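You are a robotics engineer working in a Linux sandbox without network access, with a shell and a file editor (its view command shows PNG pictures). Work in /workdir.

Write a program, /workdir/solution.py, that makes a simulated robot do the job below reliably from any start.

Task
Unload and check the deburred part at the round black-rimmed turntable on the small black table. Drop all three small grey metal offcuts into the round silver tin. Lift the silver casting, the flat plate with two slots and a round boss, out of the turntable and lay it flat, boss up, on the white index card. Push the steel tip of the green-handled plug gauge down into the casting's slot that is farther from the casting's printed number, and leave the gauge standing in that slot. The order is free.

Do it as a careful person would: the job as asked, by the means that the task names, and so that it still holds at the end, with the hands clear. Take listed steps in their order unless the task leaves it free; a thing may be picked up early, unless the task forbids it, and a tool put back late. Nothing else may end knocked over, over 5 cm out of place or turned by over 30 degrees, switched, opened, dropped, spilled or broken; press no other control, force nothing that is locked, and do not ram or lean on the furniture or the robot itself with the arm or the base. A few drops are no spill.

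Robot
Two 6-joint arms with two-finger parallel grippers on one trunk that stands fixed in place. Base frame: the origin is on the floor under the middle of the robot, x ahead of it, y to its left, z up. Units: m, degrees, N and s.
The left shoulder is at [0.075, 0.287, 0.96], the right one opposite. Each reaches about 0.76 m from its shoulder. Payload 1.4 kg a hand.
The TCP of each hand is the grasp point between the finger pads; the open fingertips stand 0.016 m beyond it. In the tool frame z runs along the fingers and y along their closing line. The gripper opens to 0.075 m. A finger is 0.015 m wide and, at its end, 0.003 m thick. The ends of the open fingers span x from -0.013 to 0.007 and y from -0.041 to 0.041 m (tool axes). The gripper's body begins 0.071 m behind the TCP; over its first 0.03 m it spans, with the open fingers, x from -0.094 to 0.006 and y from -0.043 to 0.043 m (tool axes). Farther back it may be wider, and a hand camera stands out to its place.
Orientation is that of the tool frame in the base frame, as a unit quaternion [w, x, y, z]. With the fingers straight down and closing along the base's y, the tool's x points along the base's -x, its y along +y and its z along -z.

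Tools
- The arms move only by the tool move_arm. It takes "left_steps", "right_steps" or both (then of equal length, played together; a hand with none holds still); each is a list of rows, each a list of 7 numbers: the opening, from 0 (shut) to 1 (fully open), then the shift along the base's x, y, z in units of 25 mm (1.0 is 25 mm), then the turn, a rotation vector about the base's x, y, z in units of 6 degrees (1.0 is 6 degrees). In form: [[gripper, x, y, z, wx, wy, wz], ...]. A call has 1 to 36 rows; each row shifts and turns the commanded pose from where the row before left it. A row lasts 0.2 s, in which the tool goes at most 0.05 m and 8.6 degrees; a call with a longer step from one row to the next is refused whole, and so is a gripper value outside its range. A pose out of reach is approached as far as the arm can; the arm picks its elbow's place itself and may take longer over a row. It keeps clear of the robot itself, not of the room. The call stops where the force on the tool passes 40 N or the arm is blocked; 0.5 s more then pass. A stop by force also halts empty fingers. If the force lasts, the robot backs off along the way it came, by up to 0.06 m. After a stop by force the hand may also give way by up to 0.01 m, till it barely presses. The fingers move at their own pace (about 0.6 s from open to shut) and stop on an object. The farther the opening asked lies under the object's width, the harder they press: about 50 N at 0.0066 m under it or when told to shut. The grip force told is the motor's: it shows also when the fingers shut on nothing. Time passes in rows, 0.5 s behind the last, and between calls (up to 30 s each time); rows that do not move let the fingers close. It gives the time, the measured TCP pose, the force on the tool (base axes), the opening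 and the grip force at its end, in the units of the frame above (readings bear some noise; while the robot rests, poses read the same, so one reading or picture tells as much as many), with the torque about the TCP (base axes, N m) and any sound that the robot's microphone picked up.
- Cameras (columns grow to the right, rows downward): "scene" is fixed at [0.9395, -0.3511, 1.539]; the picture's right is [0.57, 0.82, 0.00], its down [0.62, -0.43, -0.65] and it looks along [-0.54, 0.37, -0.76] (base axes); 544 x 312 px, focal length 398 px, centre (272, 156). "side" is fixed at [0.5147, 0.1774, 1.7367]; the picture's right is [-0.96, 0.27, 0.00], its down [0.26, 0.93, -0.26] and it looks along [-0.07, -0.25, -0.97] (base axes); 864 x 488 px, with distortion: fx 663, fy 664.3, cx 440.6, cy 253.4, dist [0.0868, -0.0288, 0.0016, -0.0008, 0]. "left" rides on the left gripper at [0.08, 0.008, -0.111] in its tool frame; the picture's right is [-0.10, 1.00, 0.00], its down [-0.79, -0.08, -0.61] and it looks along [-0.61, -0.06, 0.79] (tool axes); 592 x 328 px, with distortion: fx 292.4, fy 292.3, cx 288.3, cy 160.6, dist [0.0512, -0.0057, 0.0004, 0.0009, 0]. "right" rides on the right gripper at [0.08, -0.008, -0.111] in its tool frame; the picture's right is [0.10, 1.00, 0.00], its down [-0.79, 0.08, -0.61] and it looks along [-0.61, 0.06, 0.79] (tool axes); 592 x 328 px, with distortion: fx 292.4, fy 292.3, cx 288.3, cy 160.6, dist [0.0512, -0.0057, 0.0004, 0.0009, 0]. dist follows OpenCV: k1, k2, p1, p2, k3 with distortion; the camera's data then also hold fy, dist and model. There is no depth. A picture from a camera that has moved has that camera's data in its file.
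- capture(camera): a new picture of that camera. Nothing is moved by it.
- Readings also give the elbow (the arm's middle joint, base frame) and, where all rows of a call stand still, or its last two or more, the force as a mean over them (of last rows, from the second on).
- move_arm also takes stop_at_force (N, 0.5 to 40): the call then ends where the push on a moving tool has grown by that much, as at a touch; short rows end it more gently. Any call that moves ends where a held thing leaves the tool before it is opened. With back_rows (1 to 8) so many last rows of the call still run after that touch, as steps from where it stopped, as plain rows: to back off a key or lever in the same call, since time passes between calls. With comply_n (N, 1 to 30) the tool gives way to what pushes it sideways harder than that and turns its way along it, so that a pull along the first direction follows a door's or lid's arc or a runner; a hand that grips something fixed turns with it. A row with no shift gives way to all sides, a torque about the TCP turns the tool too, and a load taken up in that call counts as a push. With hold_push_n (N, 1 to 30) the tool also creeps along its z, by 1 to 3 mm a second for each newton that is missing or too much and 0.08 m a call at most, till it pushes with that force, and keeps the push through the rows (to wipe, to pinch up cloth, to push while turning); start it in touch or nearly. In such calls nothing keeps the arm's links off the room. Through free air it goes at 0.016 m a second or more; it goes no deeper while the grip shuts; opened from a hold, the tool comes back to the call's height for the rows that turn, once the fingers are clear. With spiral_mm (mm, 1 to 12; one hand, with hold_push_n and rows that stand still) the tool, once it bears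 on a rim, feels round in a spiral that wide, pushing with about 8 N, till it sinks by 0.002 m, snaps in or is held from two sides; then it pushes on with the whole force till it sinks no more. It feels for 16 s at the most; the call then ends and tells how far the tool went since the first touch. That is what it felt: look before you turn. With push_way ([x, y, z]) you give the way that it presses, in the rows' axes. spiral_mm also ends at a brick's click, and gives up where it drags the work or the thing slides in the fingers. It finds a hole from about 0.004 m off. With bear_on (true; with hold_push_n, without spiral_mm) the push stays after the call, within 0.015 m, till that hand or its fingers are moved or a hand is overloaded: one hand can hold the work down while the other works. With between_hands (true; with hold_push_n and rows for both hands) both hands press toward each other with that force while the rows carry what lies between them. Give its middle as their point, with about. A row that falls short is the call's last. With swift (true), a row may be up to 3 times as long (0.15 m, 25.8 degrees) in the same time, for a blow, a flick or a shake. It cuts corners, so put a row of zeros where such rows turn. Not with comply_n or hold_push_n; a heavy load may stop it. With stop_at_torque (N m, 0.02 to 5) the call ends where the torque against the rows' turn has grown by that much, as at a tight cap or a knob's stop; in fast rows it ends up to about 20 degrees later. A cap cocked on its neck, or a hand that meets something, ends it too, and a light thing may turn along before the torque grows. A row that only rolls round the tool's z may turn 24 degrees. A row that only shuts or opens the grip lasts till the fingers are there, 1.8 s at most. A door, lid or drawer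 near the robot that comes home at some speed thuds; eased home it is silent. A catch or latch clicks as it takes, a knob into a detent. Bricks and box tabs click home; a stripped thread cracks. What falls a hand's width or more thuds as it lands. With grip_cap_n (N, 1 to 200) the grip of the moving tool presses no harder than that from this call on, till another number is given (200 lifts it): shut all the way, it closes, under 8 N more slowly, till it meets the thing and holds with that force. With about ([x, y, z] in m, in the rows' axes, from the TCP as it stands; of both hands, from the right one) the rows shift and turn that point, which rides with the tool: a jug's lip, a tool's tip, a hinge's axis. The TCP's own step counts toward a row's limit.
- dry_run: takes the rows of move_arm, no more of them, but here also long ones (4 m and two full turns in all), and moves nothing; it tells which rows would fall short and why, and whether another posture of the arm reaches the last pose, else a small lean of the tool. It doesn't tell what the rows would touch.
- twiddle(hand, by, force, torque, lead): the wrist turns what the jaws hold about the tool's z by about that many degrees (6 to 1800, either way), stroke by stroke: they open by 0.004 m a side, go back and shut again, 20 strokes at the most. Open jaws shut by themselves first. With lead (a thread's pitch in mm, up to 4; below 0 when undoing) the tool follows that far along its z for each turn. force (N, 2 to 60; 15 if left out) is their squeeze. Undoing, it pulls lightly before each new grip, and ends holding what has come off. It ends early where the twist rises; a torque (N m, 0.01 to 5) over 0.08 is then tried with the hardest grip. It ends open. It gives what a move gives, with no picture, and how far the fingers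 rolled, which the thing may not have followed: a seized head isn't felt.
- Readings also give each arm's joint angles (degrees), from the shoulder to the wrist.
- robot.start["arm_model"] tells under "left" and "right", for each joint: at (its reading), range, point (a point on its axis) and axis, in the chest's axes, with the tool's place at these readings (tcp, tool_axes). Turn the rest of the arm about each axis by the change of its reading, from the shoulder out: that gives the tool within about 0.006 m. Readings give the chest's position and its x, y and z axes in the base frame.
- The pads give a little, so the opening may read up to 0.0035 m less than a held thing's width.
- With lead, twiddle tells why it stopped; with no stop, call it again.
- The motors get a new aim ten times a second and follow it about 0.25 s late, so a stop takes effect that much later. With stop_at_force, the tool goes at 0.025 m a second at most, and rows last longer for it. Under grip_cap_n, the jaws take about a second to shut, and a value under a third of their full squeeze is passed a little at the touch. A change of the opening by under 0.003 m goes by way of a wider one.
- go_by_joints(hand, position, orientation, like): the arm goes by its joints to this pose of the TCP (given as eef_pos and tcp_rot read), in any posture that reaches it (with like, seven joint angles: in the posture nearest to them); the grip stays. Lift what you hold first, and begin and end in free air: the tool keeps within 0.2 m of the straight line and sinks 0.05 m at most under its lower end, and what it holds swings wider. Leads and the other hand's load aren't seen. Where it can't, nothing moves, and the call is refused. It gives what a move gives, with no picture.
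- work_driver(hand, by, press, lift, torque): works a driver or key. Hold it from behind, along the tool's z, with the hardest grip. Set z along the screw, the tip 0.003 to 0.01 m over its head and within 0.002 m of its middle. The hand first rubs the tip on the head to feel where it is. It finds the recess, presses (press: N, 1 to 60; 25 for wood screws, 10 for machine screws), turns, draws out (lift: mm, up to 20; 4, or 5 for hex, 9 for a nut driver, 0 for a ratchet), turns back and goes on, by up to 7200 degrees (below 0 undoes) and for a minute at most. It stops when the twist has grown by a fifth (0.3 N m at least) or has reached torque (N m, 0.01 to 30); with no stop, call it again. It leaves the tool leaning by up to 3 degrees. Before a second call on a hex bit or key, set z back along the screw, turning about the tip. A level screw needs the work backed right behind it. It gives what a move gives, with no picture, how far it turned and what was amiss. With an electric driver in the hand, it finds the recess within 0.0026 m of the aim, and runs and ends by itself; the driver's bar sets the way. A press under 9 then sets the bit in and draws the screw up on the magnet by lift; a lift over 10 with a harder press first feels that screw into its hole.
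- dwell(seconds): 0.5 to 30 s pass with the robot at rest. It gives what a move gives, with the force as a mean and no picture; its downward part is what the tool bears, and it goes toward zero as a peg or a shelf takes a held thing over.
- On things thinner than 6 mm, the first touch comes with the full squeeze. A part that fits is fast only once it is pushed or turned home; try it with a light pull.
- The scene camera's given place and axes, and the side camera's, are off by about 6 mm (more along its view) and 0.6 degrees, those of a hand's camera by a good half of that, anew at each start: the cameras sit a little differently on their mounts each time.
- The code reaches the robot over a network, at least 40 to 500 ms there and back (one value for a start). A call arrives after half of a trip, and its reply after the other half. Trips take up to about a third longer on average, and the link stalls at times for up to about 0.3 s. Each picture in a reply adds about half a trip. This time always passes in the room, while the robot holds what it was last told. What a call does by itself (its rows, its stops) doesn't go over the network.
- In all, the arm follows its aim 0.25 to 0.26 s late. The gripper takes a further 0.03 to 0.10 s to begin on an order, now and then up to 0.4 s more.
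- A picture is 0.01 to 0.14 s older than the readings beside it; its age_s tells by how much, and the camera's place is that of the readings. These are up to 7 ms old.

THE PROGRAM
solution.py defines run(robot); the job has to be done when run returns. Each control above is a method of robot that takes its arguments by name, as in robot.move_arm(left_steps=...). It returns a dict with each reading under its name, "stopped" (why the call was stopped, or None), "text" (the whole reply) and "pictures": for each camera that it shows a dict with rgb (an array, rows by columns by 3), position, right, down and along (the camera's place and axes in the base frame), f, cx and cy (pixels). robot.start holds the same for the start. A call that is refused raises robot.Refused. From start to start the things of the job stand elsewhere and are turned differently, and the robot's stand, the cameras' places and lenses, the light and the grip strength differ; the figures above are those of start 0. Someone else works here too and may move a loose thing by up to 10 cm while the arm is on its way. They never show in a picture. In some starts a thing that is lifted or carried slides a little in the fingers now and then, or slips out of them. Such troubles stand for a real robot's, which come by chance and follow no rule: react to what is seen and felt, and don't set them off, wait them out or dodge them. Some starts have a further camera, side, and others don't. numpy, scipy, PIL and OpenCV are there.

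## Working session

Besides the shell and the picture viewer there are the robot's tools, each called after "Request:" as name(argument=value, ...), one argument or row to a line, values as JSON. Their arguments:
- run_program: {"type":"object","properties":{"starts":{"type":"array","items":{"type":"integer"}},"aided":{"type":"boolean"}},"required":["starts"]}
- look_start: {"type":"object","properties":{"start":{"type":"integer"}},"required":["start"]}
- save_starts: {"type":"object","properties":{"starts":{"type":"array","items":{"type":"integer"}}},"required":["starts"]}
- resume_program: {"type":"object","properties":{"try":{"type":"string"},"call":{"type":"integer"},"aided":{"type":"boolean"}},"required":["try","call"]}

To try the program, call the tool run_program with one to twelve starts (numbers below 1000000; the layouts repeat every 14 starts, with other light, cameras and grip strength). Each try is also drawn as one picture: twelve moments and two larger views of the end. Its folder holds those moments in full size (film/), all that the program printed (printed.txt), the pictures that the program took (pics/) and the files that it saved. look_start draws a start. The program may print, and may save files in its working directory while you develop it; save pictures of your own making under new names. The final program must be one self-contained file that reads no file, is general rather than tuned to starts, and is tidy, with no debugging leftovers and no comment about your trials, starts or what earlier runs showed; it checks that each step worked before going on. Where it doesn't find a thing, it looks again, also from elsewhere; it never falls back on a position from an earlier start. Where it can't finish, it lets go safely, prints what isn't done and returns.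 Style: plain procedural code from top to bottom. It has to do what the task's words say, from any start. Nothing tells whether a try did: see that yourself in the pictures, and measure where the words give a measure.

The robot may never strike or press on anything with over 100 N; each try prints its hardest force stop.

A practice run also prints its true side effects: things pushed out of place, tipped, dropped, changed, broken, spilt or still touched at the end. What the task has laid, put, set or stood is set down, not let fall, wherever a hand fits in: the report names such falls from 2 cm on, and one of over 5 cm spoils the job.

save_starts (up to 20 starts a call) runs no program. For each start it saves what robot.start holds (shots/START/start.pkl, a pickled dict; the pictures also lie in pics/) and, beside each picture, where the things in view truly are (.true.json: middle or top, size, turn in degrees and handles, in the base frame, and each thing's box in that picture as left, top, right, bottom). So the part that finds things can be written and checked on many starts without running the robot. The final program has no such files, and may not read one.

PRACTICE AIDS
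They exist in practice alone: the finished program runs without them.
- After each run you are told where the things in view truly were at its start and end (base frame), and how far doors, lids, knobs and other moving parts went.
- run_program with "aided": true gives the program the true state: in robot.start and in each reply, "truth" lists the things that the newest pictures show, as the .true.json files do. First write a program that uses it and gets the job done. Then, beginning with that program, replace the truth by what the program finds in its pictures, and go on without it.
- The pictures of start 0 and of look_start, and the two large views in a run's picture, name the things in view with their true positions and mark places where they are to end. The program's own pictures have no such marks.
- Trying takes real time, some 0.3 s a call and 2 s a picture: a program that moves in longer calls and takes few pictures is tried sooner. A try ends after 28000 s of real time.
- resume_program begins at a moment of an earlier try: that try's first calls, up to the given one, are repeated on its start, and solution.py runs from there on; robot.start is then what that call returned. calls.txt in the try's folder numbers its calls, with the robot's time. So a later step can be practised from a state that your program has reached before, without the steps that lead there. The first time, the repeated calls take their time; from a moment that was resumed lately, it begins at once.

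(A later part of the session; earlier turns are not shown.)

```bash
cd /workdir && cat src/3_motion.py
```

```text
# ---------------------------------------------------------------- the arms' geometry
# Joint angles are in degrees: base, shoulder, elbow, wrist, swing and roll, all zero when stretched upward.

UPPER_ARM, FOREARM, WRIST = 0.264, 0.2522, 0.0739
WRIST_IN_TOOL = np.array([-0.044, 0.0, -0.1664])
JOINT_RANGE = np.array([[-100, -40, 20, -70, -83, -114], [100, 112, 150, 97.5, 83, 114]])
STIFFNESS = np.radians([80, 80, 80, 10, 10, 10])    # N m per degree
FRICTION = np.array([0.25, 0.7, 0.6, 0.3, 0.25, 0.35])
GRIP_WIDTHS = dict(offcut=(0.004, 0.025), casting=(0.02, 0.045), gauge=(0.008, 0.02))


def joints_for(arm, T):
    """The joint angles for a pose, or for each of a stack of poses."""
    x, y, z, place = np.moveaxis(T[..., :3, :], (-1, -2), (0, 1))
    wrist = (place + x * WRIST_IN_TOOL[0] + z * WRIST_IN_TOOL[2]).T - arm["base"]
    base = np.arctan2(wrist[..., 1], wrist[..., 0])
    cos, sin = np.cos(base), np.sin(base)
    pitch = np.arctan2(z[0] * cos + z[1] * sin, -z[2])
    level = -np.array([np.cos(pitch) * cos, np.cos(pitch) * sin, np.sin(pitch)])
    ahead = np.hypot(wrist[..., 0], wrist[..., 1]) - 0.02 - WRIST * np.sin(pitch)
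    above = wrist[..., 2] + WRIST * np.cos(pitch)
    bend = (ahead ** 2 + above ** 2 - UPPER_ARM ** 2 - FOREARM ** 2) / (2 * UPPER_ARM * FOREARM)
    elbow = np.arccos(np.clip(bend, -1, 1))
    shoulder = np.arctan2(ahead, above) - np.arctan2(FOREARM * np.sin(elbow), UPPER_ARM + FOREARM * np.cos(elbow))
    swing = np.arcsin(np.clip(z[0] * sin - z[1] * cos, -1, 1))
    roll = np.arctan2(-(y * level).sum(0), (x * level).sum(0))
    return np.degrees([base, shoulder, elbow, np.pi - pitch - shoulder - elbow, swing, roll]).T


def link_frames(arm, joints):
    """The frame at each joint, and last the tool's."""
    offsets, frames = (arm["base"], (0.02, 0, 0), UP * UPPER_ARM, UP * FOREARM, UP * WRIST, (0, 0, 0)), [np.eye(4)]
    for offset, axis, angle in zip(offsets, "zyyyxz", joints):
        frames.append(frames[-1] @ pose(offset) @ turned(axis, angle))
    return frames[1:] + [frames[-1] @ pose(-WRIST_IN_TOOL)]


def range_left(arm, T):
    """How many degrees the joint nearest to its limit has left at a pose as it would be read."""
    joints = joints_for(arm, T)
    return np.minimum(joints - JOINT_RANGE[0], JOINT_RANGE[1] - joints).min(-1)


def jacobian(arm, joints, point=(0, 0, 0)):
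    """The step of a point in the tool frame for a radian of each joint."""
    frames = np.array(link_frames(arm, joints))
    axes = frames[range(6), :3, [2, 1, 1, 1, 0, 2]]
    return np.c_[np.cross(axes, apply(frames[6], point) - frames[:6, :3, 3]), axes].T


def sag(arm, joints):
    """How far each joint gives way to the load."""
    return -jacobian(arm, joints, arm["load_point"])[2] * arm["load"] / STIFFNESS


def error_terms(arm, T):
    """How offsets, own weight, load and a shifted frame each move the hand away from a pose as it is read."""
    joints = joints_for(arm, T)
    twists, own = np.radians(jacobian(arm, joints)), -jacobian(arm, joints, (-0.04, 0, -0.1))[2]
    frame = np.eye(6)
    frame[:3, 3:] = np.cross(np.eye(3), T[:3, 3] - [0.55, 0, TABLE_HEIGHT]).T
    return np.c_[twists, twists * own, twists * sag(arm, joints) * STIFFNESS, frame, np.kron(np.eye(2), T[:3, :3])]


ERROR_USUAL = np.r_[0, 0, 0.3, 0.8, 0, 0, 0, 0.5, 1, 1, 1, 0, 0, 0.03, 0.05, 0.3, 0.3, 0, np.zeros(12)]
ERROR_SPREAD = np.r_[0.5, 0.6, 0.8, 1.2, 0.8, 0.8, 0, 1, 1.5, 3, 3, 3, 0, 0.06, 0.1, 0.4, 0.4, 0.4,
                     spread(5, 0.4, 4, 0.3), spread(1, 0.4)]
ERROR_LOCAL = spread(1.2, 0.3)


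def nearness(T, poses):
    """One for equal poses, falling to zero as they part."""
    return np.exp(-(((poses - T)[..., :3, :] * [1, 1, 1, 10]) ** 2).sum((-1, -2)))


def hand_error(arm, T):
    """The step from a pose as it is read to where the hand truly is."""
    return error_terms(arm, T) @ arm["errors"] + nearness(T, arm["seen_at"]) @ arm["local_errors"]


def learn_error(arm, error, covariance):
    """Add a measured error at the present pose and refit the arm's errors as a Gaussian process."""
    arm["samples"].append((arm["read"], error_terms(arm, arm["read"]), error, covariance))
    poses, terms, errors, covariances = (np.array(column) for column in zip(*arm["samples"]))
    terms = np.vstack(terms)
    local = np.kron([nearness(T, poses) for T in poses], np.diag(ERROR_LOCAL ** 2))
    gains = np.linalg.solve(terms * ERROR_SPREAD ** 2 @ terms.T + local + block_diag(*covariances),
                            errors.ravel() - terms @ ERROR_USUAL)
    arm.update(errors=ERROR_USUAL + ERROR_SPREAD ** 2 * (gains @ terms), seen_at=poses,
               local_errors=gains.reshape(-1, 6) * ERROR_LOCAL ** 2)


def true_pose(arm):
    return nudge(arm["read"], hand_error(arm, arm["read"]))


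def as_read(arm, T):
    """What the arm reads when the hand truly is at T."""
    return nudge(T, -hand_error(arm, nudge(T, -hand_error(arm, T))))


def reaches(arm, *poses):
    return all(range_left(arm, T) > -8 and range_left(arm, as_read(arm, T)) > 1.5 for T in poses)


def hand_at(T, opening):
    return dict(kind="hand", model=hand_model(round(opening * 1000)), T=T)


LINKS = [model([], [prism(circle(x, 0, radius, 8), -45, length * 1000 + 40)])
         for x, radius, length in ((0, 55, UPPER_ARM), (-25, 65, FOREARM), (0, 50, WRIST))]
LINK_POINTS = [surface_points(link["solids"], 0.035) for link in LINKS]


def arm_body(arm, T=None):
    """The hand and the links as things, where they are or with the hand at T."""
    T, opening = (true_pose(arm), arm["width"]) if T is None else (T, FULL_OPENING)
    frames = link_frames(arm, joints_for(arm, T))
    return [hand_at(T, opening), *(dict(kind="link", model=link, T=frame) for link, frame in zip(LINKS, frames[1:]))]


def clearance(arm, T, opening, things, load=None, grip=None):
    """The least gap between things and an arm with its hand at T, load included; the other arm gets more room."""
    points = hand_model(round(opening * 1000))["points"]
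    if load:
        points = np.r_[points, apply(grip, SURFACES[load["kind"]])]
    gap = depth_outside(apply(T, points), things).min()
    bodies = [thing for thing in things if thing["kind"] in ("hand", "link")]
    if bodies:
        frames = link_frames(arm, joints_for(arm, T))
        links = np.vstack([apply(frame, points) for frame, points in zip(frames[2:], LINK_POINTS[1:])])
        gap = min(gap, depth_outside(links, bodies, 0.08).min() - 0.028)
    return gap


# ---------------------------------------------------------------- moving

def take_readings(cell, reply):
    """Note the arms' readings; fingers that have closed much further have lost what they held."""
    for side, arm in cell["arms"].items():
        w, x, y, z = reply[side + "_tcp_rot"]
        arm.update(read=pose(reply[side + "_eef_pos"], Rotation.from_quat([x, y, z, w]).as_matrix()),
                   width=reply[side + "_gripper_width"], force=np.array(reply[side + "_wrist_force"]))
        if arm["held"] and arm["width"] < GRIP_WIDTHS[arm["held"]["kind"]][0]:
            arm.update(held=None, load=0)
        if arm["held"]:
            arm["held"]["T"] = true_pose(arm) @ arm["grip"]


def leading(arm, share):
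    """The command that bears a share of the load's weight with the hand where it is."""
    joints = joints_for(arm, arm["read"])
    return link_frames(arm, joints - share * sag(arm, joints))[-1]


def share_borne(arm):
    """How much of the load's weight the present command bears."""
    height = arm["read"][2, 3]
    return (arm["command"][2, 3] - height) / max(leading(arm, 1)[2, 3] - height, 0.001)


def send(cell, arm, aims, **options):
    """Command a series of poses, one a row; tells whether the call ran to its end."""
    for first in range(0, len(aims), 36):
        rows = []
        for aim in aims[first:first + 36]:
            step = step_between(arm["command"], aim)
            rows.append([arm["opening"] / FULL_OPENING, *(step[:3] / 0.025), *(np.degrees(step[3:]) / 6)])
            arm["command"] = aim
        reply = cell["robot"].move_arm(**{arm["side"] + "_steps": np.array(rows).tolist()}, **options)
        take_readings(cell, reply)
        if reply["stopped"]:
            # The pose at the stop becomes the command, and a load then pulls the hand down from it.
            take_readings(cell, cell["robot"].dwell(seconds=0.5))
            arm["command"] = leading(arm, np.clip(share_borne(arm) - 1, 0, 0.85))
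            return False
        if "out of reach" in reply["text"]:
            arm["command"] = leading(arm, 1)
            return False
    return True


def path_length(start, end):
    """The length of a step, with a degree counted as 5 mm."""
    step = step_between(start, end)
    return max(np.linalg.norm(step[:3]), np.degrees(np.linalg.norm(step[3:])) * 0.005)


def straight(start, end, spacing=0.015):
    step, count = step_between(start, end), int(path_length(start, end) / spacing) + 1
    return [nudge(start, step * k / count) for k in range(1, count + 1)]


def bear(cell, arm, share):
    """Take up or hand over a share of the load's weight, slowly and without moving the hand."""
    send(cell, arm, straight(arm["command"], leading(arm, share), 0.006))


def follow(cell, arm, path, pace, learn=True):
    """Run along poses as they are read, at most pace a row, leading each joint by its friction and sag.

    A hand that falls much farther behind its command in one call counts as blocked. So most of a load's
    weight is taken up first, and under load the lead for friction is taken back at the end.
    """
    if arm["load"] and share_borne(arm) < 0.6:
        bear(cell, arm, 0.8)
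    path = [arm["read"], *path]
    joints = joints_for(arm, np.array(path))
    marks = np.cumsum([0] + [path_length(a, b) + 1e-9 for a, b in zip(path, path[1:])])
    stops = [marks[-1]]
    while stops[0] > 0:
        stops.insert(0, stops[0] - min(pace, 0.0015 + marks[-1] - stops[0], 0.004 + 0.7 * stops[0]))
    reached, way, aims = joints[0], np.zeros(6), [arm["command"]]
    lead = joints_for(arm, arm["command"]) - reached + sag(arm, reached)
    for stop in stops[1:]:
        wanted = np.array([np.interp(stop, marks, angles) for angles in joints.T])
        moving = np.abs(wanted - reached) > 0.08 * FRICTION
        way, reached = np.where(moving, np.sign(wanted - reached), way), np.where(moving, wanted, reached)
        lead = np.where(moving, way * arm["friction"] * (1 + arm["load"] / 12), lead)
        aims += straight(aims[-1], link_frames(arm, reached + lead - sag(arm, reached))[-1], 0.042)
    if arm["load"]:
        aims += [aims[-1], link_frames(arm, reached + 0.2 * lead - sag(arm, reached))[-1]]
    done = send(cell, arm, aims[1:])
    arm["way"] = np.where(way, way, arm["way"])
    if done and learn:
        short = np.clip(reached - joints_for(arm, arm["read"]), -3, 3) * np.abs(way)
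        friction = np.clip(arm["friction"] + 0.4 * way * short, 0.3 * FRICTION, 2 * FRICTION)
        drift = short - way * (friction - arm["friction"])
        arm.update(friction=friction, command=link_frames(arm, joints_for(arm, arm["command"]) - drift)[-1])
    return done


MISS_WEIGHTS = np.array([1, 1, 1, 0.05, 0.05, 0.05])


def correction(arm, miss):
    """The pose that makes up for a miss with few joints, since each may overshoot, most if it turns back."""
    joints, options = joints_for(arm, arm["read"]), []
    effects = np.radians(jacobian(arm, joints)) * MISS_WEIGHTS[:, None]
    for used in list(product((0, 1), repeat=6))[1:]:
        change = np.linalg.lstsq(effects * used, miss, rcond=1e-6)[0]
        doubt = FRICTION * np.where(change * arm["way"] < 0, 0.25, 0.08) * used + 0.1 * np.abs(change)
        options.append((((effects @ change - miss) ** 2).sum() + ((effects * doubt) ** 2).sum(), change))
    return link_frames(arm, joints + min(options, key=lambda option: option[0])[1])[-1]


def settle(cell, arm, goal, within):
    """Close in on a true pose through free air until the readings agree; fails if it stays well off."""
    aim = as_read(arm, goal)
    for tries_left in range(6, -1, -1):
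        miss = step_between(arm["read"], aim) * MISS_WEIGHTS
        if np.linalg.norm(miss) < within or not tries_left or not follow(cell, arm, [correction(arm, miss)], 0.005):
            break
    return np.linalg.norm(miss) < within + 0.004


def move_straight(cell, arm, goal, pace=0.008, within=None):
    """Go straight to a true pose; without a tolerance the hand may meet something at the end."""
    done = follow(cell, arm, straight(arm["read"], as_read(arm, goal)), pace, learn=within is not None)
    return done and (within is None or settle(cell, arm, goal, within))


def set_opening(cell, arm, opening):
    if opening != arm["opening"]:
        arm["opening"] = opening
        send(cell, arm, [arm["command"]])


def backed_off(T, height):
    """A hand pose drawn back to a height above itself, halfway between upward and along the fingers."""
    way = UP - T[:3, 2]
    return pose(way / way[2] * height) @ T


def withdraw(cell, arm, height):
    move_straight(cell, arm, backed_off(true_pose(arm), height), 0.012)


def other_arm(cell, arm):
    return cell["arms"]["left" if arm["side"] == "right" else "right"]


def parking_pose(cell, arm):
    y = one(cell, "table")["T"][1, 3] + 0.13 if arm["side"] == "left" else -0.42
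    return pose((0.27, y, 0.98)) @ hand_pose(0, 0)


def obstacles(cell, arm, without=None, parked=False):
    """All that an arm has to keep clear of, the other arm as it stands or parked."""
    other = other_arm(cell, arm)
    return [*others(cell, arm["held"], without), *cell["room"],
            *arm_body(other, parking_pose(cell, other) if parked else None)]


def air_over_table(cell):
    """The layer in which a thing may turn up that someone has moved."""
    return dict(kind="air", model=MODELS["air"], T=one(cell, "table")["T"])


def routes(arm, start, end):
    """Ways between two poses as they are read: straight ones, then by the joints, ever higher."""
    line = straight(start, end)
    part = np.arange(1, len(line) + 1) / len(line)
    hump = np.clip(np.minimum(part, 1 - part) * 4, 0, 1) ** 0.6
    first, last = joints_for(arm, start), joints_for(arm, end)
    for height in (0, 0.015, 0.03, 0.05, 0.08, 0.12, 0.18):
        if np.abs(first - last).max() < 90:
            yield [raised(T, height * h) for T, h in zip(line, hump)]
        lift = np.array([0, -110 * height, 0, 0, 0, 0])
        yield [link_frames(arm, first + k * (last - first) + h * lift)[-1] for k, h in zip(part, hump)]


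def travel(cell, arm, goal, low=False, within=0.003):
    """Take the hand to a true pose by a way that keeps clear of everything; low ways are for loads."""
    things, end = obstacles(cell, arm) + ([] if low else [air_over_table(cell)]), as_read(arm, goal)
    margin, pace = (0.012, 0.025) if low else (0.018, 0.038)

    def gap(T):
        return clearance(arm, nudge(T, hand_error(arm, T)), arm["width"], things, arm["held"], arm["grip"])

    ends = [(T, gap(T)) for T in (arm["read"], end)]
    least_range = min(0, range_left(arm, arm["read"]))
    best, most = None, -0.004
    for path in routes(arm, arm["read"], end):
        if range_left(arm, np.array(path)).min() >= least_range:
            spare = min(gap(T) - min(margin, *(g - 0.002 + 0.2 * distance(T, E) for E, g in ends)) for T in path)
            if spare > most:
                best, most = path, spare
            if spare >= 0:
                break
    return best is not None and follow(cell, arm, best, pace) and settle(cell, arm, goal, within)


def best_option(options, penalty):
    """Of options given as (cost, ...), the least sum of cost and penalty and its option; None if all are barred."""
    best, least = None, np.inf
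    for cost, *option in sorted(options, key=lambda option: option[0]):
        if cost >= least:
            break
        total = cost + penalty(*option)
        if total < least:
            best, least = option, total
    return least, best


def tightness(gap, least, enough):
    """A penalty for a narrow gap."""
    return np.where(gap < least, np.inf, 3 * (np.maximum(enough - gap, 0) / (enough - least)) ** 2)
```

```bash
cd /workdir && cat src/2_vision.py
```

```text
# ---------------------------------------------------------------- fitting models to pictures

def make_view(picture):
    """An undistorted picture with its camera; tone holds three colour channels and the greenness."""
    rgb = np.ascontiguousarray(picture["rgb"][..., :3])
    height, width = rgb.shape[:2]
    K = np.array([[picture["f"], 0, picture["cx"] - 0.5],
                  [0, picture.get("fy", picture["f"]), picture["cy"] - 0.5], [0, 0, 1]])
    dist = np.array(picture.get("dist", np.zeros(5)), float)
    columns, rows = cv2.initUndistortRectifyMap(K, dist, None, K, (width, height), cv2.CV_32FC1)
    rgb = cv2.remap(rgb, columns, rows, cv2.INTER_CUBIC, borderMode=cv2.BORDER_REPLICATE)
    tone = cv2.GaussianBlur(np.sqrt(rgb.astype(np.float32) + 8), (0, 0), 0.6)
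    green = np.clip(tone[..., 1] / np.maximum(tone[..., 0], tone[..., 2]) - 1.02, 0, 0.2) * 15
    u, _, vt = np.linalg.svd(np.array([picture["right"], picture["down"], picture["along"]], float).T)
    T = pose(picture["position"], u @ vt)
    return dict(rgb=rgb, tone=np.dstack([tone, green]), K=K, T=T, pivot=T[:3, 3], fields={},
                valid=(columns > 2) & (columns < width - 3) & (rows > 2) & (rows < height - 3))


def project(view, points):
    seen = (points - view["T"][:3, 3]) @ view["T"][:3, :3]
    return seen[..., :2] / np.maximum(seen[..., 2:], 1e-3) * np.diag(view["K"])[:2] + view["K"][:2, 2]


def sample(image, pixels):
    pixels = np.clip(pixels, -9, 9999).astype(np.float32)
    return cv2.remap(image, pixels[..., 0], pixels[..., 1], cv2.INTER_LINEAR)


def in_sight(view, points):
    columns, rows = project(view, points).round().astype(int).T
    height, width = view["valid"].shape
    return view["valid"][np.clip(rows, 0, height - 1), np.clip(columns, 0, width - 1)]


def mask_out(view, thing):
    """Leave out the part of the picture that a thing covers."""
    mask = np.zeros(view["valid"].shape, np.uint8)
    for part in thing["model"]["solids"]:
        corners = apply(thing["T"], part["corners"])
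        corners = corners[(corners - view["T"][:3, 3]) @ view["T"][:3, 2] > 0.02]
        if len(corners) > 2:
            cv2.fillConvexPoly(mask, cv2.convexHull(project(view, corners).round().astype(np.int32)), 1)
    view["valid"] &= cv2.dilate(mask, np.ones((5, 5), np.uint8)) == 0


def edge_points(view, thing, things, spacing=4):
    """Points on the edges of a thing that the view should show, some pixels apart."""
    edges, eye = thing["model"]["edges"], view["T"][:3, 3]
    to_eye = apply(np.linalg.inv(thing["T"]), eye) - edges[:, :3]
    first, second = (to_eye * edges[:, 6:9]).sum(1) > 0, (to_eye * edges[:, 9:12]).sum(1) > 0
    points, directions, cues = along_edges(edges[np.where(edges[:, 12] > 0, first | second, first ^ second)], 0.001)
    points, directions = apply(thing["T"], points), directions @ thing["T"][:3, :3].T
    pixels = project(view, points)
    runs = project(view, points + directions * 0.001) - pixels
    keep = in_sight(view, points)
    keep &= np.diff(np.floor(np.cumsum(np.linalg.norm(runs, axis=1) * keep) / spacing), prepend=0) > 0
    if keep.any():
        keep[keep] = ~hidden(points[keep], eye, things)
    return dict(points=points[keep], pixels=pixels[keep], normals=unit(runs[keep])[:, ::-1] * [1, -1], cues=cues[keep])


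def match_edges(view, edges, sigma):
    """For each edge point: how far along its normal the picture's edge lies, and how sure that is."""
    reach = np.ceil(2.5 * sigma) + 2
    offsets = np.arange(-reach, reach + 0.1, 0.5)
    lines = edges["pixels"][:, None] + offsets[:, None] * edges["normals"][:, None]
    along = edges["normals"][:, None, ::-1] * [1.5, -1.5]
    tones = sum(sample(view["tone"], lines + k * along) for k in (-1, 0, 1)) / 3
    change, cues = tones[:, 2:] - tones[:, :-2], edges["cues"][:, None]
    strength = np.sqrt((change[..., :3] ** 2).mean(2)) * (change[..., :3].sum(2) * cues >= 0)
    strength = np.where(cues == GREEN, np.abs(change[..., 3]), strength)
    a, b, c = strength[:, :-2], strength[:, 1:-1], strength[:, 2:]
    peaks = (b > a) & (b >= c) & (sample(view["valid"].astype(np.float32), lines[:, 2:-2]) > 0.9)
    places = offsets[2:-2] + np.where(peaks, 0.25 * (a - c) / np.minimum(a - 2 * b + c, -1e-6), 0)
    votes = peaks * b ** 2.3 / (b ** 2 + 0.25 ** 2) * np.exp(-0.5 * (places / sigma) ** 2)
    return places[np.arange(len(votes)), votes.argmax(1)], votes.max(1) ** 2 / (votes.sum(1) + 0.05)


def fit(views, things, free, sigmas, occluders=()):
    """Move the free views and things, each given as (item, expected pose, spread), to match the edges.

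    Gives the information matrix of the edges.
    """
    slots = {id(item): slice(6 * k, 6 * k + 6) for k, (item, _, _) in enumerate(free)}
    for sigma in sigmas:
        H, b = np.zeros((6 * len(free), 6 * len(free))), np.zeros(6 * len(free))
        for view in views:
            for thing in things:
                if id(view) not in slots and id(thing) not in slots:
                    continue
                edges = edge_points(view, thing, [*things, *occluders])
                if not len(edges["points"]):
                    continue
                misses, weights = match_edges(view, edges, sigma)
                seen = (edges["points"] - view["T"][:3, 3]) @ view["T"][:3, :3]
                across = edges["normals"] * np.diag(view["K"])[:2] / seen[:, 2:]
                slopes = np.c_[across, -(across * seen[:, :2]).sum(1) / seen[:, 2]] @ view["T"][:3, :3].T
                J = np.zeros((len(misses), len(b)))
                for item, sign in ((view, -1), (thing, 1)):
                    if id(item) in slots:
                        levers = edges["points"] - item.get("pivot", item["T"][:3, 3])
                        J[:, slots[id(item)]] = sign * np.c_[slopes, np.cross(levers, slopes)]
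                weights = weights / (1 + sigma ** 2 / 4)
                H += J.T @ (J * weights[:, None])
                b += J.T @ (weights * misses)
        stiffness = np.concatenate([deviations ** -2.0 for _, _, deviations in free])
        offsets = np.concatenate([step_between(expected, item["T"], item.get("pivot")) for item, expected, _ in free])
        steps = np.linalg.solve(H + np.diag(stiffness), b - stiffness * offsets)
        for item, _, _ in free:
            item["T"] = nudge(item["T"], steps[slots[id(item)]], item.get("pivot"))
    return H


def edge_field(view, blur):
    """The picture's edge directions as doubled angles, of length up to about one."""
    if blur not in view["fields"]:
        dx, dy = (cv2.Sobel(view["tone"], cv2.CV_32F, *order) / 8 for order in ((1, 0), (0, 1)))
        xx, yy, xy = (dx * dx).sum(2) / 3, (dy * dy).sum(2) / 3, (dx * dy).sum(2) / 3
        field = np.dstack([xx - yy, 2 * xy]) / (xx + yy + 0.25 ** 2)[..., None] * view["valid"][..., None]
        view["fields"][blur] = cv2.GaussianBlur(field, (0, 0), blur) * float(np.hypot(1, 0.8 * blur))
    return view["fields"][blur]


def agreement(field, normals):
    x, y = normals[..., 0], normals[..., 1]
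    return field[..., 0] * (x * x - y * y) + field[..., 1] * 2 * x * y


def support(views, targets, things):
    """How well the pictures show the targets' edges, from 0 to about 1, and on how many points."""
    total, count = 0.0, 0
    for view in views:
        for target in targets:
            edges = edge_points(view, target, [*things, target])
            if len(edges["points"]):
                total += agreement(sample(edge_field(view, 0.7), edges["pixels"][None]), edges["normals"]).sum()
                count += len(edges["points"])
    return total / (count + 3), count


def likely_steps(views, targets, things, about, deviations, keep=3):
    """A random search, coarse to fine, for steps of the targets that lay their edges on the pictures'."""
    outlines = [(view, edge_points(view, target, [*things, target], 9 if len(targets) > 1 else 5))
                for view in views for target in targets]
    outlines = [(view, edges) for view, edges in outlines if len(edges["points"])]
    steps, random = np.zeros((1, 6)), np.random.default_rng(0)
    if not outlines:
        return steps
    probes = np.vstack([edges["points"][::5] for _, edges in outlines]) - about
    for blur, scale, wanted in ((5, 1, 12), (3, 0.35, 12), (1.5, 0.15, keep)):
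        steps = steps[np.arange(1200) % len(steps)] + random.normal(size=(1200, 6)) * deviations * scale
        turns = Rotation.from_rotvec(-steps[:, 3:]).as_matrix()
        scores = 0
        for view, edges in outlines:
            pixels = project(view, (edges["points"] - about) @ turns + about + steps[:, None, :3])
            scores = scores + agreement(sample(edge_field(view, blur), pixels), edges["normals"]).sum(1)
        pixels, best = project(outlines[0][0], probes @ turns + about + steps[:, None, :3]), []
        for k in np.argsort(-scores)[:150]:
            if len(best) < wanted and all(np.abs(pixels[k] - pixels[j]).mean() > blur / 2 for j in best):
                best.append(k)
        steps = steps[best]
    return steps


def register(view, things, deviations, occluders=()):
    """Correct a view's pose by the known things in it; gives their support."""
    expected, results = view["T"], []
    steps = likely_steps([view], things, [*things, *occluders], view["pivot"], deviations)
    for step in [np.zeros(6), *steps]:
        view["T"] = np.linalg.inv(nudge(np.eye(4), step, view["pivot"])) @ expected
        fit([view], things, [(view, expected, deviations)], (3, 2, 1.2), occluders)
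        results.append((support([view], things, [*things, *occluders]), view["T"]))
    result, view["T"] = max(results, key=lambda r: r[0][0])
    return result


def refine(views, thing, others, deviations, search=True):
    """Correct a thing's pose by registered views; gives its support."""
    expected, results = thing["T"], []
    steps = likely_steps(views, [thing], others, expected[:3, 3], deviations, 2) if search else []
    for step in [np.zeros(6), *steps]:
        thing["T"] = nudge(expected, step)
        fit(views, [thing], [(thing, expected, deviations)], (2.5, 1.8, 1.2, 1), others)
        results.append((support(views, [thing], others), thing["T"]))
    result, thing["T"] = max(results, key=lambda r: r[0][0])
    return result


def plane_grid(low, high, z, cell_size):
    x, y = (np.arange(low[k], high[k], cell_size) for k in (0, 1))
    return np.stack(np.meshgrid(x, y, [z], indexing="ij"), -1)[:, :, 0]


def visible_cells(view, grid, things):
    points = grid.reshape(-1, 3)
    visible = in_sight(view, points)
    if visible.any():
        visible[visible] = ~hidden(points[visible], view["T"][:3, 3], things)
    return visible.reshape(grid.shape[:2])


def plane_evidence(views, grid, things, blur):
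    """For twelve directions: how well the views agree that an edge runs through each point of a grid."""
    evidence, weight = np.zeros((12, *grid.shape[:2]), np.float32), 0.2
    for view in views:
        visible, pixels = visible_cells(view, grid, things), project(view, grid)
        field = sample(edge_field(view, blur), pixels) * visible[..., None]
        per_x, per_y = (project(view, grid + step) - pixels for step in np.eye(3)[:2] * 0.001)
        for k, angle in enumerate(np.arange(12) * np.pi / 12):
            evidence[k] -= agreement(field, unit(per_x * np.cos(angle) + per_y * np.sin(angle)))
        weight = weight + visible
    return (evidence / weight).astype(np.float32)


def scan(views, kind, rest, region, yaws, things, cell_size, apart, count):
    """The likeliest poses of a model that rests as given, by its upper edges, all over a region."""
    edges = MODELS[kind]["edges"]
    upper = edges[np.maximum(edges[:, 6:9] @ rest[2, :3], edges[:, 9:12] @ rest[2, :3]) > 0.9]
    length = np.linalg.norm(upper[:, 3:6] - upper[:, :3], axis=1).sum()
    points, directions, _ = along_edges(upper, max(length / 150, cell_size))
    points, directions = apply(rest, points), directions @ rest[:3, :3].T
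    heights = (points[:, 2] / 0.003).round()
    pad = int(np.linalg.norm(points[:, :2], axis=1).max() / cell_size) + 2
    layers = {}
    for height in np.unique(heights):
        grid = plane_grid(*region, points[heights == height, 2].mean(), cell_size)
        layers[height] = np.pad(plane_evidence(views, grid, things, 1.5), ((0, 0), (pad, pad), (pad, pad)))
    rows, columns = grid.shape[:2]
    best, best_yaw = np.zeros((rows, columns), np.float32), np.zeros((rows, columns))
    for yaw in yaws:
        score = np.zeros_like(best)
        shifts = (apply(turned("z", yaw), points)[:, :2] / cell_size).round().astype(int) + pad
        for (i, j), height, direction in zip(shifts, heights, directions):
            score += layers[height][round((heading(direction) + yaw) / 15) % 12, i:i + rows, j:j + columns]
        best_yaw[score > best] = yaw
        best = np.maximum(best, score)
    poses = []
    while len(poses) < count and best.max() > 0:
        i, j = np.unravel_index(best.argmax(), best.shape)
        poses.append(flat_pose(*grid[i, j, :2], 0, best_yaw[i, j]) @ rest)
        best[np.linalg.norm(grid - grid[i, j], axis=2) < apart] = 0
    return poses
```

```bash
cd /workdir && cat src/4_look.py
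```

```text
# ---------------------------------------------------------------- finding things

ON_TABLE = pose(UP * TABLE_HEIGHT)
SLIDING = spread(4, 6, 0.2, 0.1)
GAUGE_LYING = raised(ON_TABLE, 0.007) @ turned("y", -90) @ pose(-UP * 0.057)
LEAST_SUPPORT = dict(casting=0.4, tin=0.35, card=0.5, gauge=0.3, offcut=0.3)

# How things rest, with the yaws to try: as they usually do, and as they may after a fall.
RESTS = dict(casting=[(raised(ON_TABLE, height), range(0, 360, 4)) for height in (0.057, 0.001)],
             card=[(ON_TABLE, range(0, 180, 3))],
             tin=[(ON_TABLE, [0])],
             offcut=[(raised(ON_TABLE, 0.004), range(0, 360, 12))])
ODD_RESTS = dict(casting=[(raised(ON_TABLE, half * np.sin(np.radians(slope))) @ turned(axis, sign * slope),
                           range(0, 360, 5))
                          for (axis, half), slope, sign in product((("x", 0.05), ("y", 0.084)), (10, 23), (1, -1))],
                 offcut=[(raised(ON_TABLE, 0.007) @ turned("x", turn), range(0, 180, 12)) for turn in (90, -90)])


def middle(thing):
    return apply(thing["T"], UP * 0.0425) if thing["kind"] == "gauge" else thing["T"][:3, 3]


def freedom(thing):
    """How a thing's pose may differ from a guess."""
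    return spread(4, 4, 3, 4) if middle(thing)[2] > TABLE_HEIGHT + 0.008 else SLIDING


def gauge_pose(centre, axis):
    """The gauge with the middle of its handle at a point, and its x as nearly upward as can be."""
    across = unit(np.cross(axis, UP + [1e-3, 0, 0]))
    return pose(centre - 0.057 * axis, np.c_[np.cross(across, axis), across, axis])


def gauge_guesses(views, region, things, heights):
    """Poses of the gauge, tip either way, along the greenest patches at some heights over the table."""
    points = np.vstack([plane_grid(*region, TABLE_HEIGHT + height, 0.0025).reshape(-1, 3) for height in heights])
    green = np.array([sample(view["tone"], project(view, points.reshape(len(heights), -1, 3)))[..., 3].ravel()
                      * in_sight(view, points) for view in views])
    some = green.max(0) > 0.3
    if not some.any():
        return []
    points, guesses = points[some], []
    visible = np.array([visible_cells(view, points[None], things)[0] for view in views])
    green = (green[:, some] * visible).sum(0) / (visible.sum(0) + 0.5)
    for _ in range(2):
        near = np.linalg.norm(points - points[green.argmax()], axis=1) < 0.06
        handle = points[near & (green > max(green.max() * (0.5 if len(heights) == 1 else 0.75), 0.2))]
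        if len(handle) > 25:
            axis = np.linalg.svd(handle - handle.mean(0), full_matrices=False)[2][0]
            guesses += [gauge_pose(handle.mean(0), axis * way) for way in (1, -1)]
        green[near] = 0
    return guesses


def search(cell, kind, views, things, odd=False):
    """Things of a kind that the views show on the table in usual or in odd poses, best first."""
    table = one(cell, "table")
    corners = apply(table["T"], at_height(TABLE_TOP / 1000, 0))
    region, small = (corners.min(0), corners.max(0)), kind == "offcut"
    if kind == "gauge":
        guesses = gauge_guesses(views, region, things, np.arange(0.007, 0.09, 0.004) if odd else [0.007])
    else:
        cell_size, count = (0.0015, 10) if small else (0.003, 1 if odd else 3)
        guesses = [T for rest, yaws in (ODD_RESTS if odd else RESTS).get(kind, [])
                   for T in scan(views, kind, rest, region, yaws, things, cell_size, 0.015, count)]
    found = []
    for T in guesses:
        thing = new_thing(kind, T)
        overlap = (depth_outside(apply(T, SURFACES[kind]), things) < -0.002).mean()
        if inside_table(table, middle(thing)) > 0 and overlap < (0.3 if odd and not small else 0.05):
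            thing["support"] = refine(views, thing, things, freedom(thing), search=not small)[0]
            found.append(thing)
    return sorted((thing for thing in found if thing["support"] > LEAST_SUPPORT[kind]), key=lambda t: -t["support"])


def find_table(views):
    """The table, with the views corrected by it; None if they don't show it."""
    found = []
    for view in views:
        for T in scan([view], "table", ON_TABLE, ((0.1, -0.7), (1.1, 0.6)), range(-44, 45, 2), [], 0.004, 0.04, 3):
            table = new_thing("table", T)
            found.append((refine([view], table, [], spread(6, 1.5, 6, 0.6))[0], table))
    value, table = max(found, key=lambda f: f[0], default=(0, None))
    if value < 0.4:
        return None
    table["T"] = flat_pose(*table["T"][:2, 3], TABLE_HEIGHT, heading(table["T"][:3, 0]))
    free = [(view, view["T"], spread(6, 0.6)) for view in views] + [(table, table["T"], spread(20, 3, 0.1, 0.01))]
    for view in views:
        register(view, [table], spread(8, 0.8))
    fit(views, [table], free, (2, 1.5, 1.2, 1))
    return table


def find_again(cell, kind, views, odd=False):
    """Search the table for a thing of a kind and enter it; what isn't found is no longer sure."""
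    thing = one(cell, kind)
    rest = [other for other in others(cell, thing) if other["sure"] or other["kind"] != "offcut"]
    found = search(cell, kind, views, rest)
    if odd and not (found and found[0]["support"] > 1.5 * LEAST_SUPPORT[kind]):
        found = sorted(found + search(cell, kind, views, rest, odd), key=lambda other: -other["support"])
    if thing:
        thing.update(found[0] if found else dict(sure=False))
    else:
        cell["things"] += found[:1]


def find_offcuts(cell, views, odd):
    """Enter the offcuts that lie on the table, at most as many as are not yet in the tin."""
    cell["things"] = others(cell, *[thing for thing in all_of(cell, "offcut") if not is_held(cell, thing)])
    for odd in (False, True)[:1 + odd]:
        if len(all_of(cell, "offcut")) < cell["offcuts left"]:
            for thing in search(cell, "offcut", views, cell["things"], odd):
                known = all_of(cell, "offcut")
                if len(known) < cell["offcuts left"] and all(distance(thing["T"], k["T"]) > 0.012 for k in known):
                    cell["things"].append(thing)


def confirm(cell, thing, views, deviations):
    """Correct a thing's pose where the views show it. It is no longer sure if they should show it but don't."""
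    trial = dict(thing)
    value, count = refine(views, trial, others(cell, thing), deviations)
    if value > LEAST_SUPPORT[thing["kind"]] and count > 12:
        thing.update(T=trial["T"], sure=True)
    elif count > (20 if thing["kind"] == "offcut" else 30):
        thing["sure"] = False
    return thing["sure"]


def all_in_place(cell, views):
    """Check the loose things against new views, and find those again that someone has moved."""
    in_place = True
    for thing in others(cell, one(cell, "table")):
        if not thing["sure"] or support(views, [thing], others(cell, thing))[0] > LEAST_SUPPORT[thing["kind"]]:
            continue
        before = thing["T"]
        if not confirm(cell, thing, views, freedom(thing)):
            if thing["kind"] == "offcut":
                found = search(cell, "offcut", views, others(cell, thing))
                thing.update(next((other for other in found if distance(other["T"], before) < 0.13), {}))
            else:
                find_again(cell, thing["kind"], views)
        in_place &= thing["sure"] and distance(thing["T"], before) < 0.005
    return in_place


# ---------------------------------------------------------------- looking

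RAILS = 262    # the picture row from which on a hand's camera sees its own gripper
SURVEY_SPOTS = [[("right", -0.12, -0.28), ("right", -0.11, -0.14), ("left", -0.12, 0.03)],
                [("right", -0.05, -0.30), ("right", -0.14, -0.20), ("right", 0.02, -0.12),
                 ("left", -0.15, -0.04), ("left", 0.02, 0.05)]]


def camera_mount(arm, picture):
    """Where a hand's camera truly sits in the tool frame, by the outline of the open fingers."""
    view = make_view(picture)
    view["T"] = np.linalg.inv(arm["read"]) @ view["T"]
    view["pivot"], view["valid"][RAILS:] = view["T"][:3, 3], False
    given = view["T"]
    value, _ = register(view, [dict(model=finger_outline(), T=np.eye(4))], spread(3, 0.35))
    return view["T"] if value > 0.4 else given


def capture(cell, camera):
    return make_view(cell["robot"].capture(camera=camera)["pictures"][camera])


def mask_arms(view, arms):
    for arm in arms:
        for part in arm_body(arm):
            mask_out(view, part)
    return view


def fixed_views(cell):
    return [mask_arms(dict(capture(cell, name), T=T), cell["arms"].values()) for name, T in cell["cameras"].items()]


def hand_view(cell, arm):
    """A picture from a hand's camera; the things in it correct where the hand is taken to be."""
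    view, T = capture(cell, arm["side"]), true_pose(arm)
    view.update(T=T @ arm["mount"], pivot=T[:3, 3])
    view["valid"][RAILS:] = False
    mask_out(view, dict(T=T, model=dict(solids=hand_at(T, arm["width"])["model"]["solids"][:4])))
    mask_arms(view, [other_arm(cell, arm)])
    landmarks = [thing for thing in cell["things"] if thing["sure"]]
    expected, rest = view["T"], others(cell, *landmarks)
    for deviations in (spread(2.5, 0.6), spread(7, 2))[len(arm["samples"]) < 2:]:
        view["T"] = expected
        value, count = register(view, landmarks, deviations, rest)
        if value > 0.4 and count > 15:
            information = fit([view], landmarks, [(view, expected, deviations)], (1.2,), rest)
            covariance = np.linalg.inv(information / 4 + np.diag(spread(30, 8) ** -2.0))
            error = step_between(arm["read"], view["T"] @ np.linalg.inv(arm["mount"]))
            learn_error(arm, error, covariance + np.diag(spread(0.4, 0.1) ** 2))
            break
    view["T"] = true_pose(arm) @ arm["mount"]
    if arm["held"]:
        arm["held"]["T"] = true_pose(arm) @ arm["grip"]
    return view


def all_views(cell):
    """Views from the hands that are out over the table, then from the fixed cameras."""
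    return [*(hand_view(cell, arm) for arm in cell["arms"].values() if not is_parked(cell, arm)), *fixed_views(cell)]


def is_parked(cell, arm):
    return distance(true_pose(arm), parking_pose(cell, arm)) < 0.04


def park(cell, arm):
    """Take an empty hand back beside the trunk, out of the other's way."""
    if not arm["held"] and not is_parked(cell, arm) and not travel(cell, arm, parking_pose(cell, arm), within=0.02):
        withdraw(cell, arm, 0.05)
        travel(cell, arm, parking_pose(cell, arm), within=0.02)


def plan_watch(cell, arm, targets, away, things, turn=0, along=None):
    """A hand pose whose camera sees some points from about that far away, if wished along a heading."""
    centre, options = targets.mean(0), []
    outward = heading(centre - arm["base"])
    for swing, lean, farther, aside in product(range(-75, 76, 15), range(0, 50, 8), (0, 0.04, 0.1), (0, -0.4, 0.4)):
        T = hand_pose(outward + swing, lean)
        sight = (T @ arm["mount"])[:3, :3] @ unit(np.array([aside, -0.27, 1]))
        T = pose(centre - (away + farther) * sight - apply(T, arm["mount"][:3, 3])) @ T
        askew = abs(swing - turn) / 60 if along is None else 4 * abs(sight @ turned("z", along)[:3, 1])
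        options.append((askew + lean / 40 + farther / 0.05 + 2 * abs(aside), T))

    def penalty(T):
        if not reaches(arm, T):
            return np.inf
        narrow = tightness(clearance(arm, T, FULL_OPENING, things + [air_over_table(cell)]), 0.015, 0.03)
        return narrow if narrow == np.inf else narrow + 6 * hidden(targets, (T @ arm["mount"])[:3, 3], things).mean()

    return best_option(options, penalty)[1]


def watch(cell, arm, targets, away, avoid=(), **wishes):
    """Point a free hand's camera at some points, clear of further things to avoid."""
    plan = plan_watch(cell, arm, targets, away, obstacles(cell, arm) + list(avoid), **wishes)
    if plan and travel(cell, arm, *plan, within=0.02):
        set_opening(cell, arm, FULL_OPENING)
        return True
    return False


def survey(cell):
    """Look the table over with the free hands and the fixed cameras, each time from other places."""
    views, number = [], cell["surveys"]
    cell["surveys"] += 1
    for side, x, y in SURVEY_SPOTS[number % 2]:
        arm, spot = cell["arms"][side], apply(one(cell, "table")["T"], [(x, y, 0.01)])
        if not arm["held"]:
            park(cell, other_arm(cell, arm))
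            if watch(cell, arm, spot, 0.24, turn=(0, 30, -30)[number % 3]):
                views.append(hand_view(cell, arm))
    views += fixed_views(cell)
    for kind in ("casting", "tin", "card", "gauge"):
        thing = one(cell, kind)
        if not thing or not (is_held(cell, thing) or confirm(cell, thing, views, freedom(thing))):
            find_again(cell, kind, views, odd=number > 0)
    find_offcuts(cell, views, odd=number > 0)


def is_known(cell, *kinds):
    return all(one(cell, kind) and one(cell, kind)["sure"] for kind in kinds)


def look_for(cell, *kinds):
    """Survey the table, twice if need be, until the places of some kinds of things are sure."""
    for _ in range(2):
        if not is_known(cell, *kinds):
            survey(cell)
    return is_known(cell, *kinds)
```

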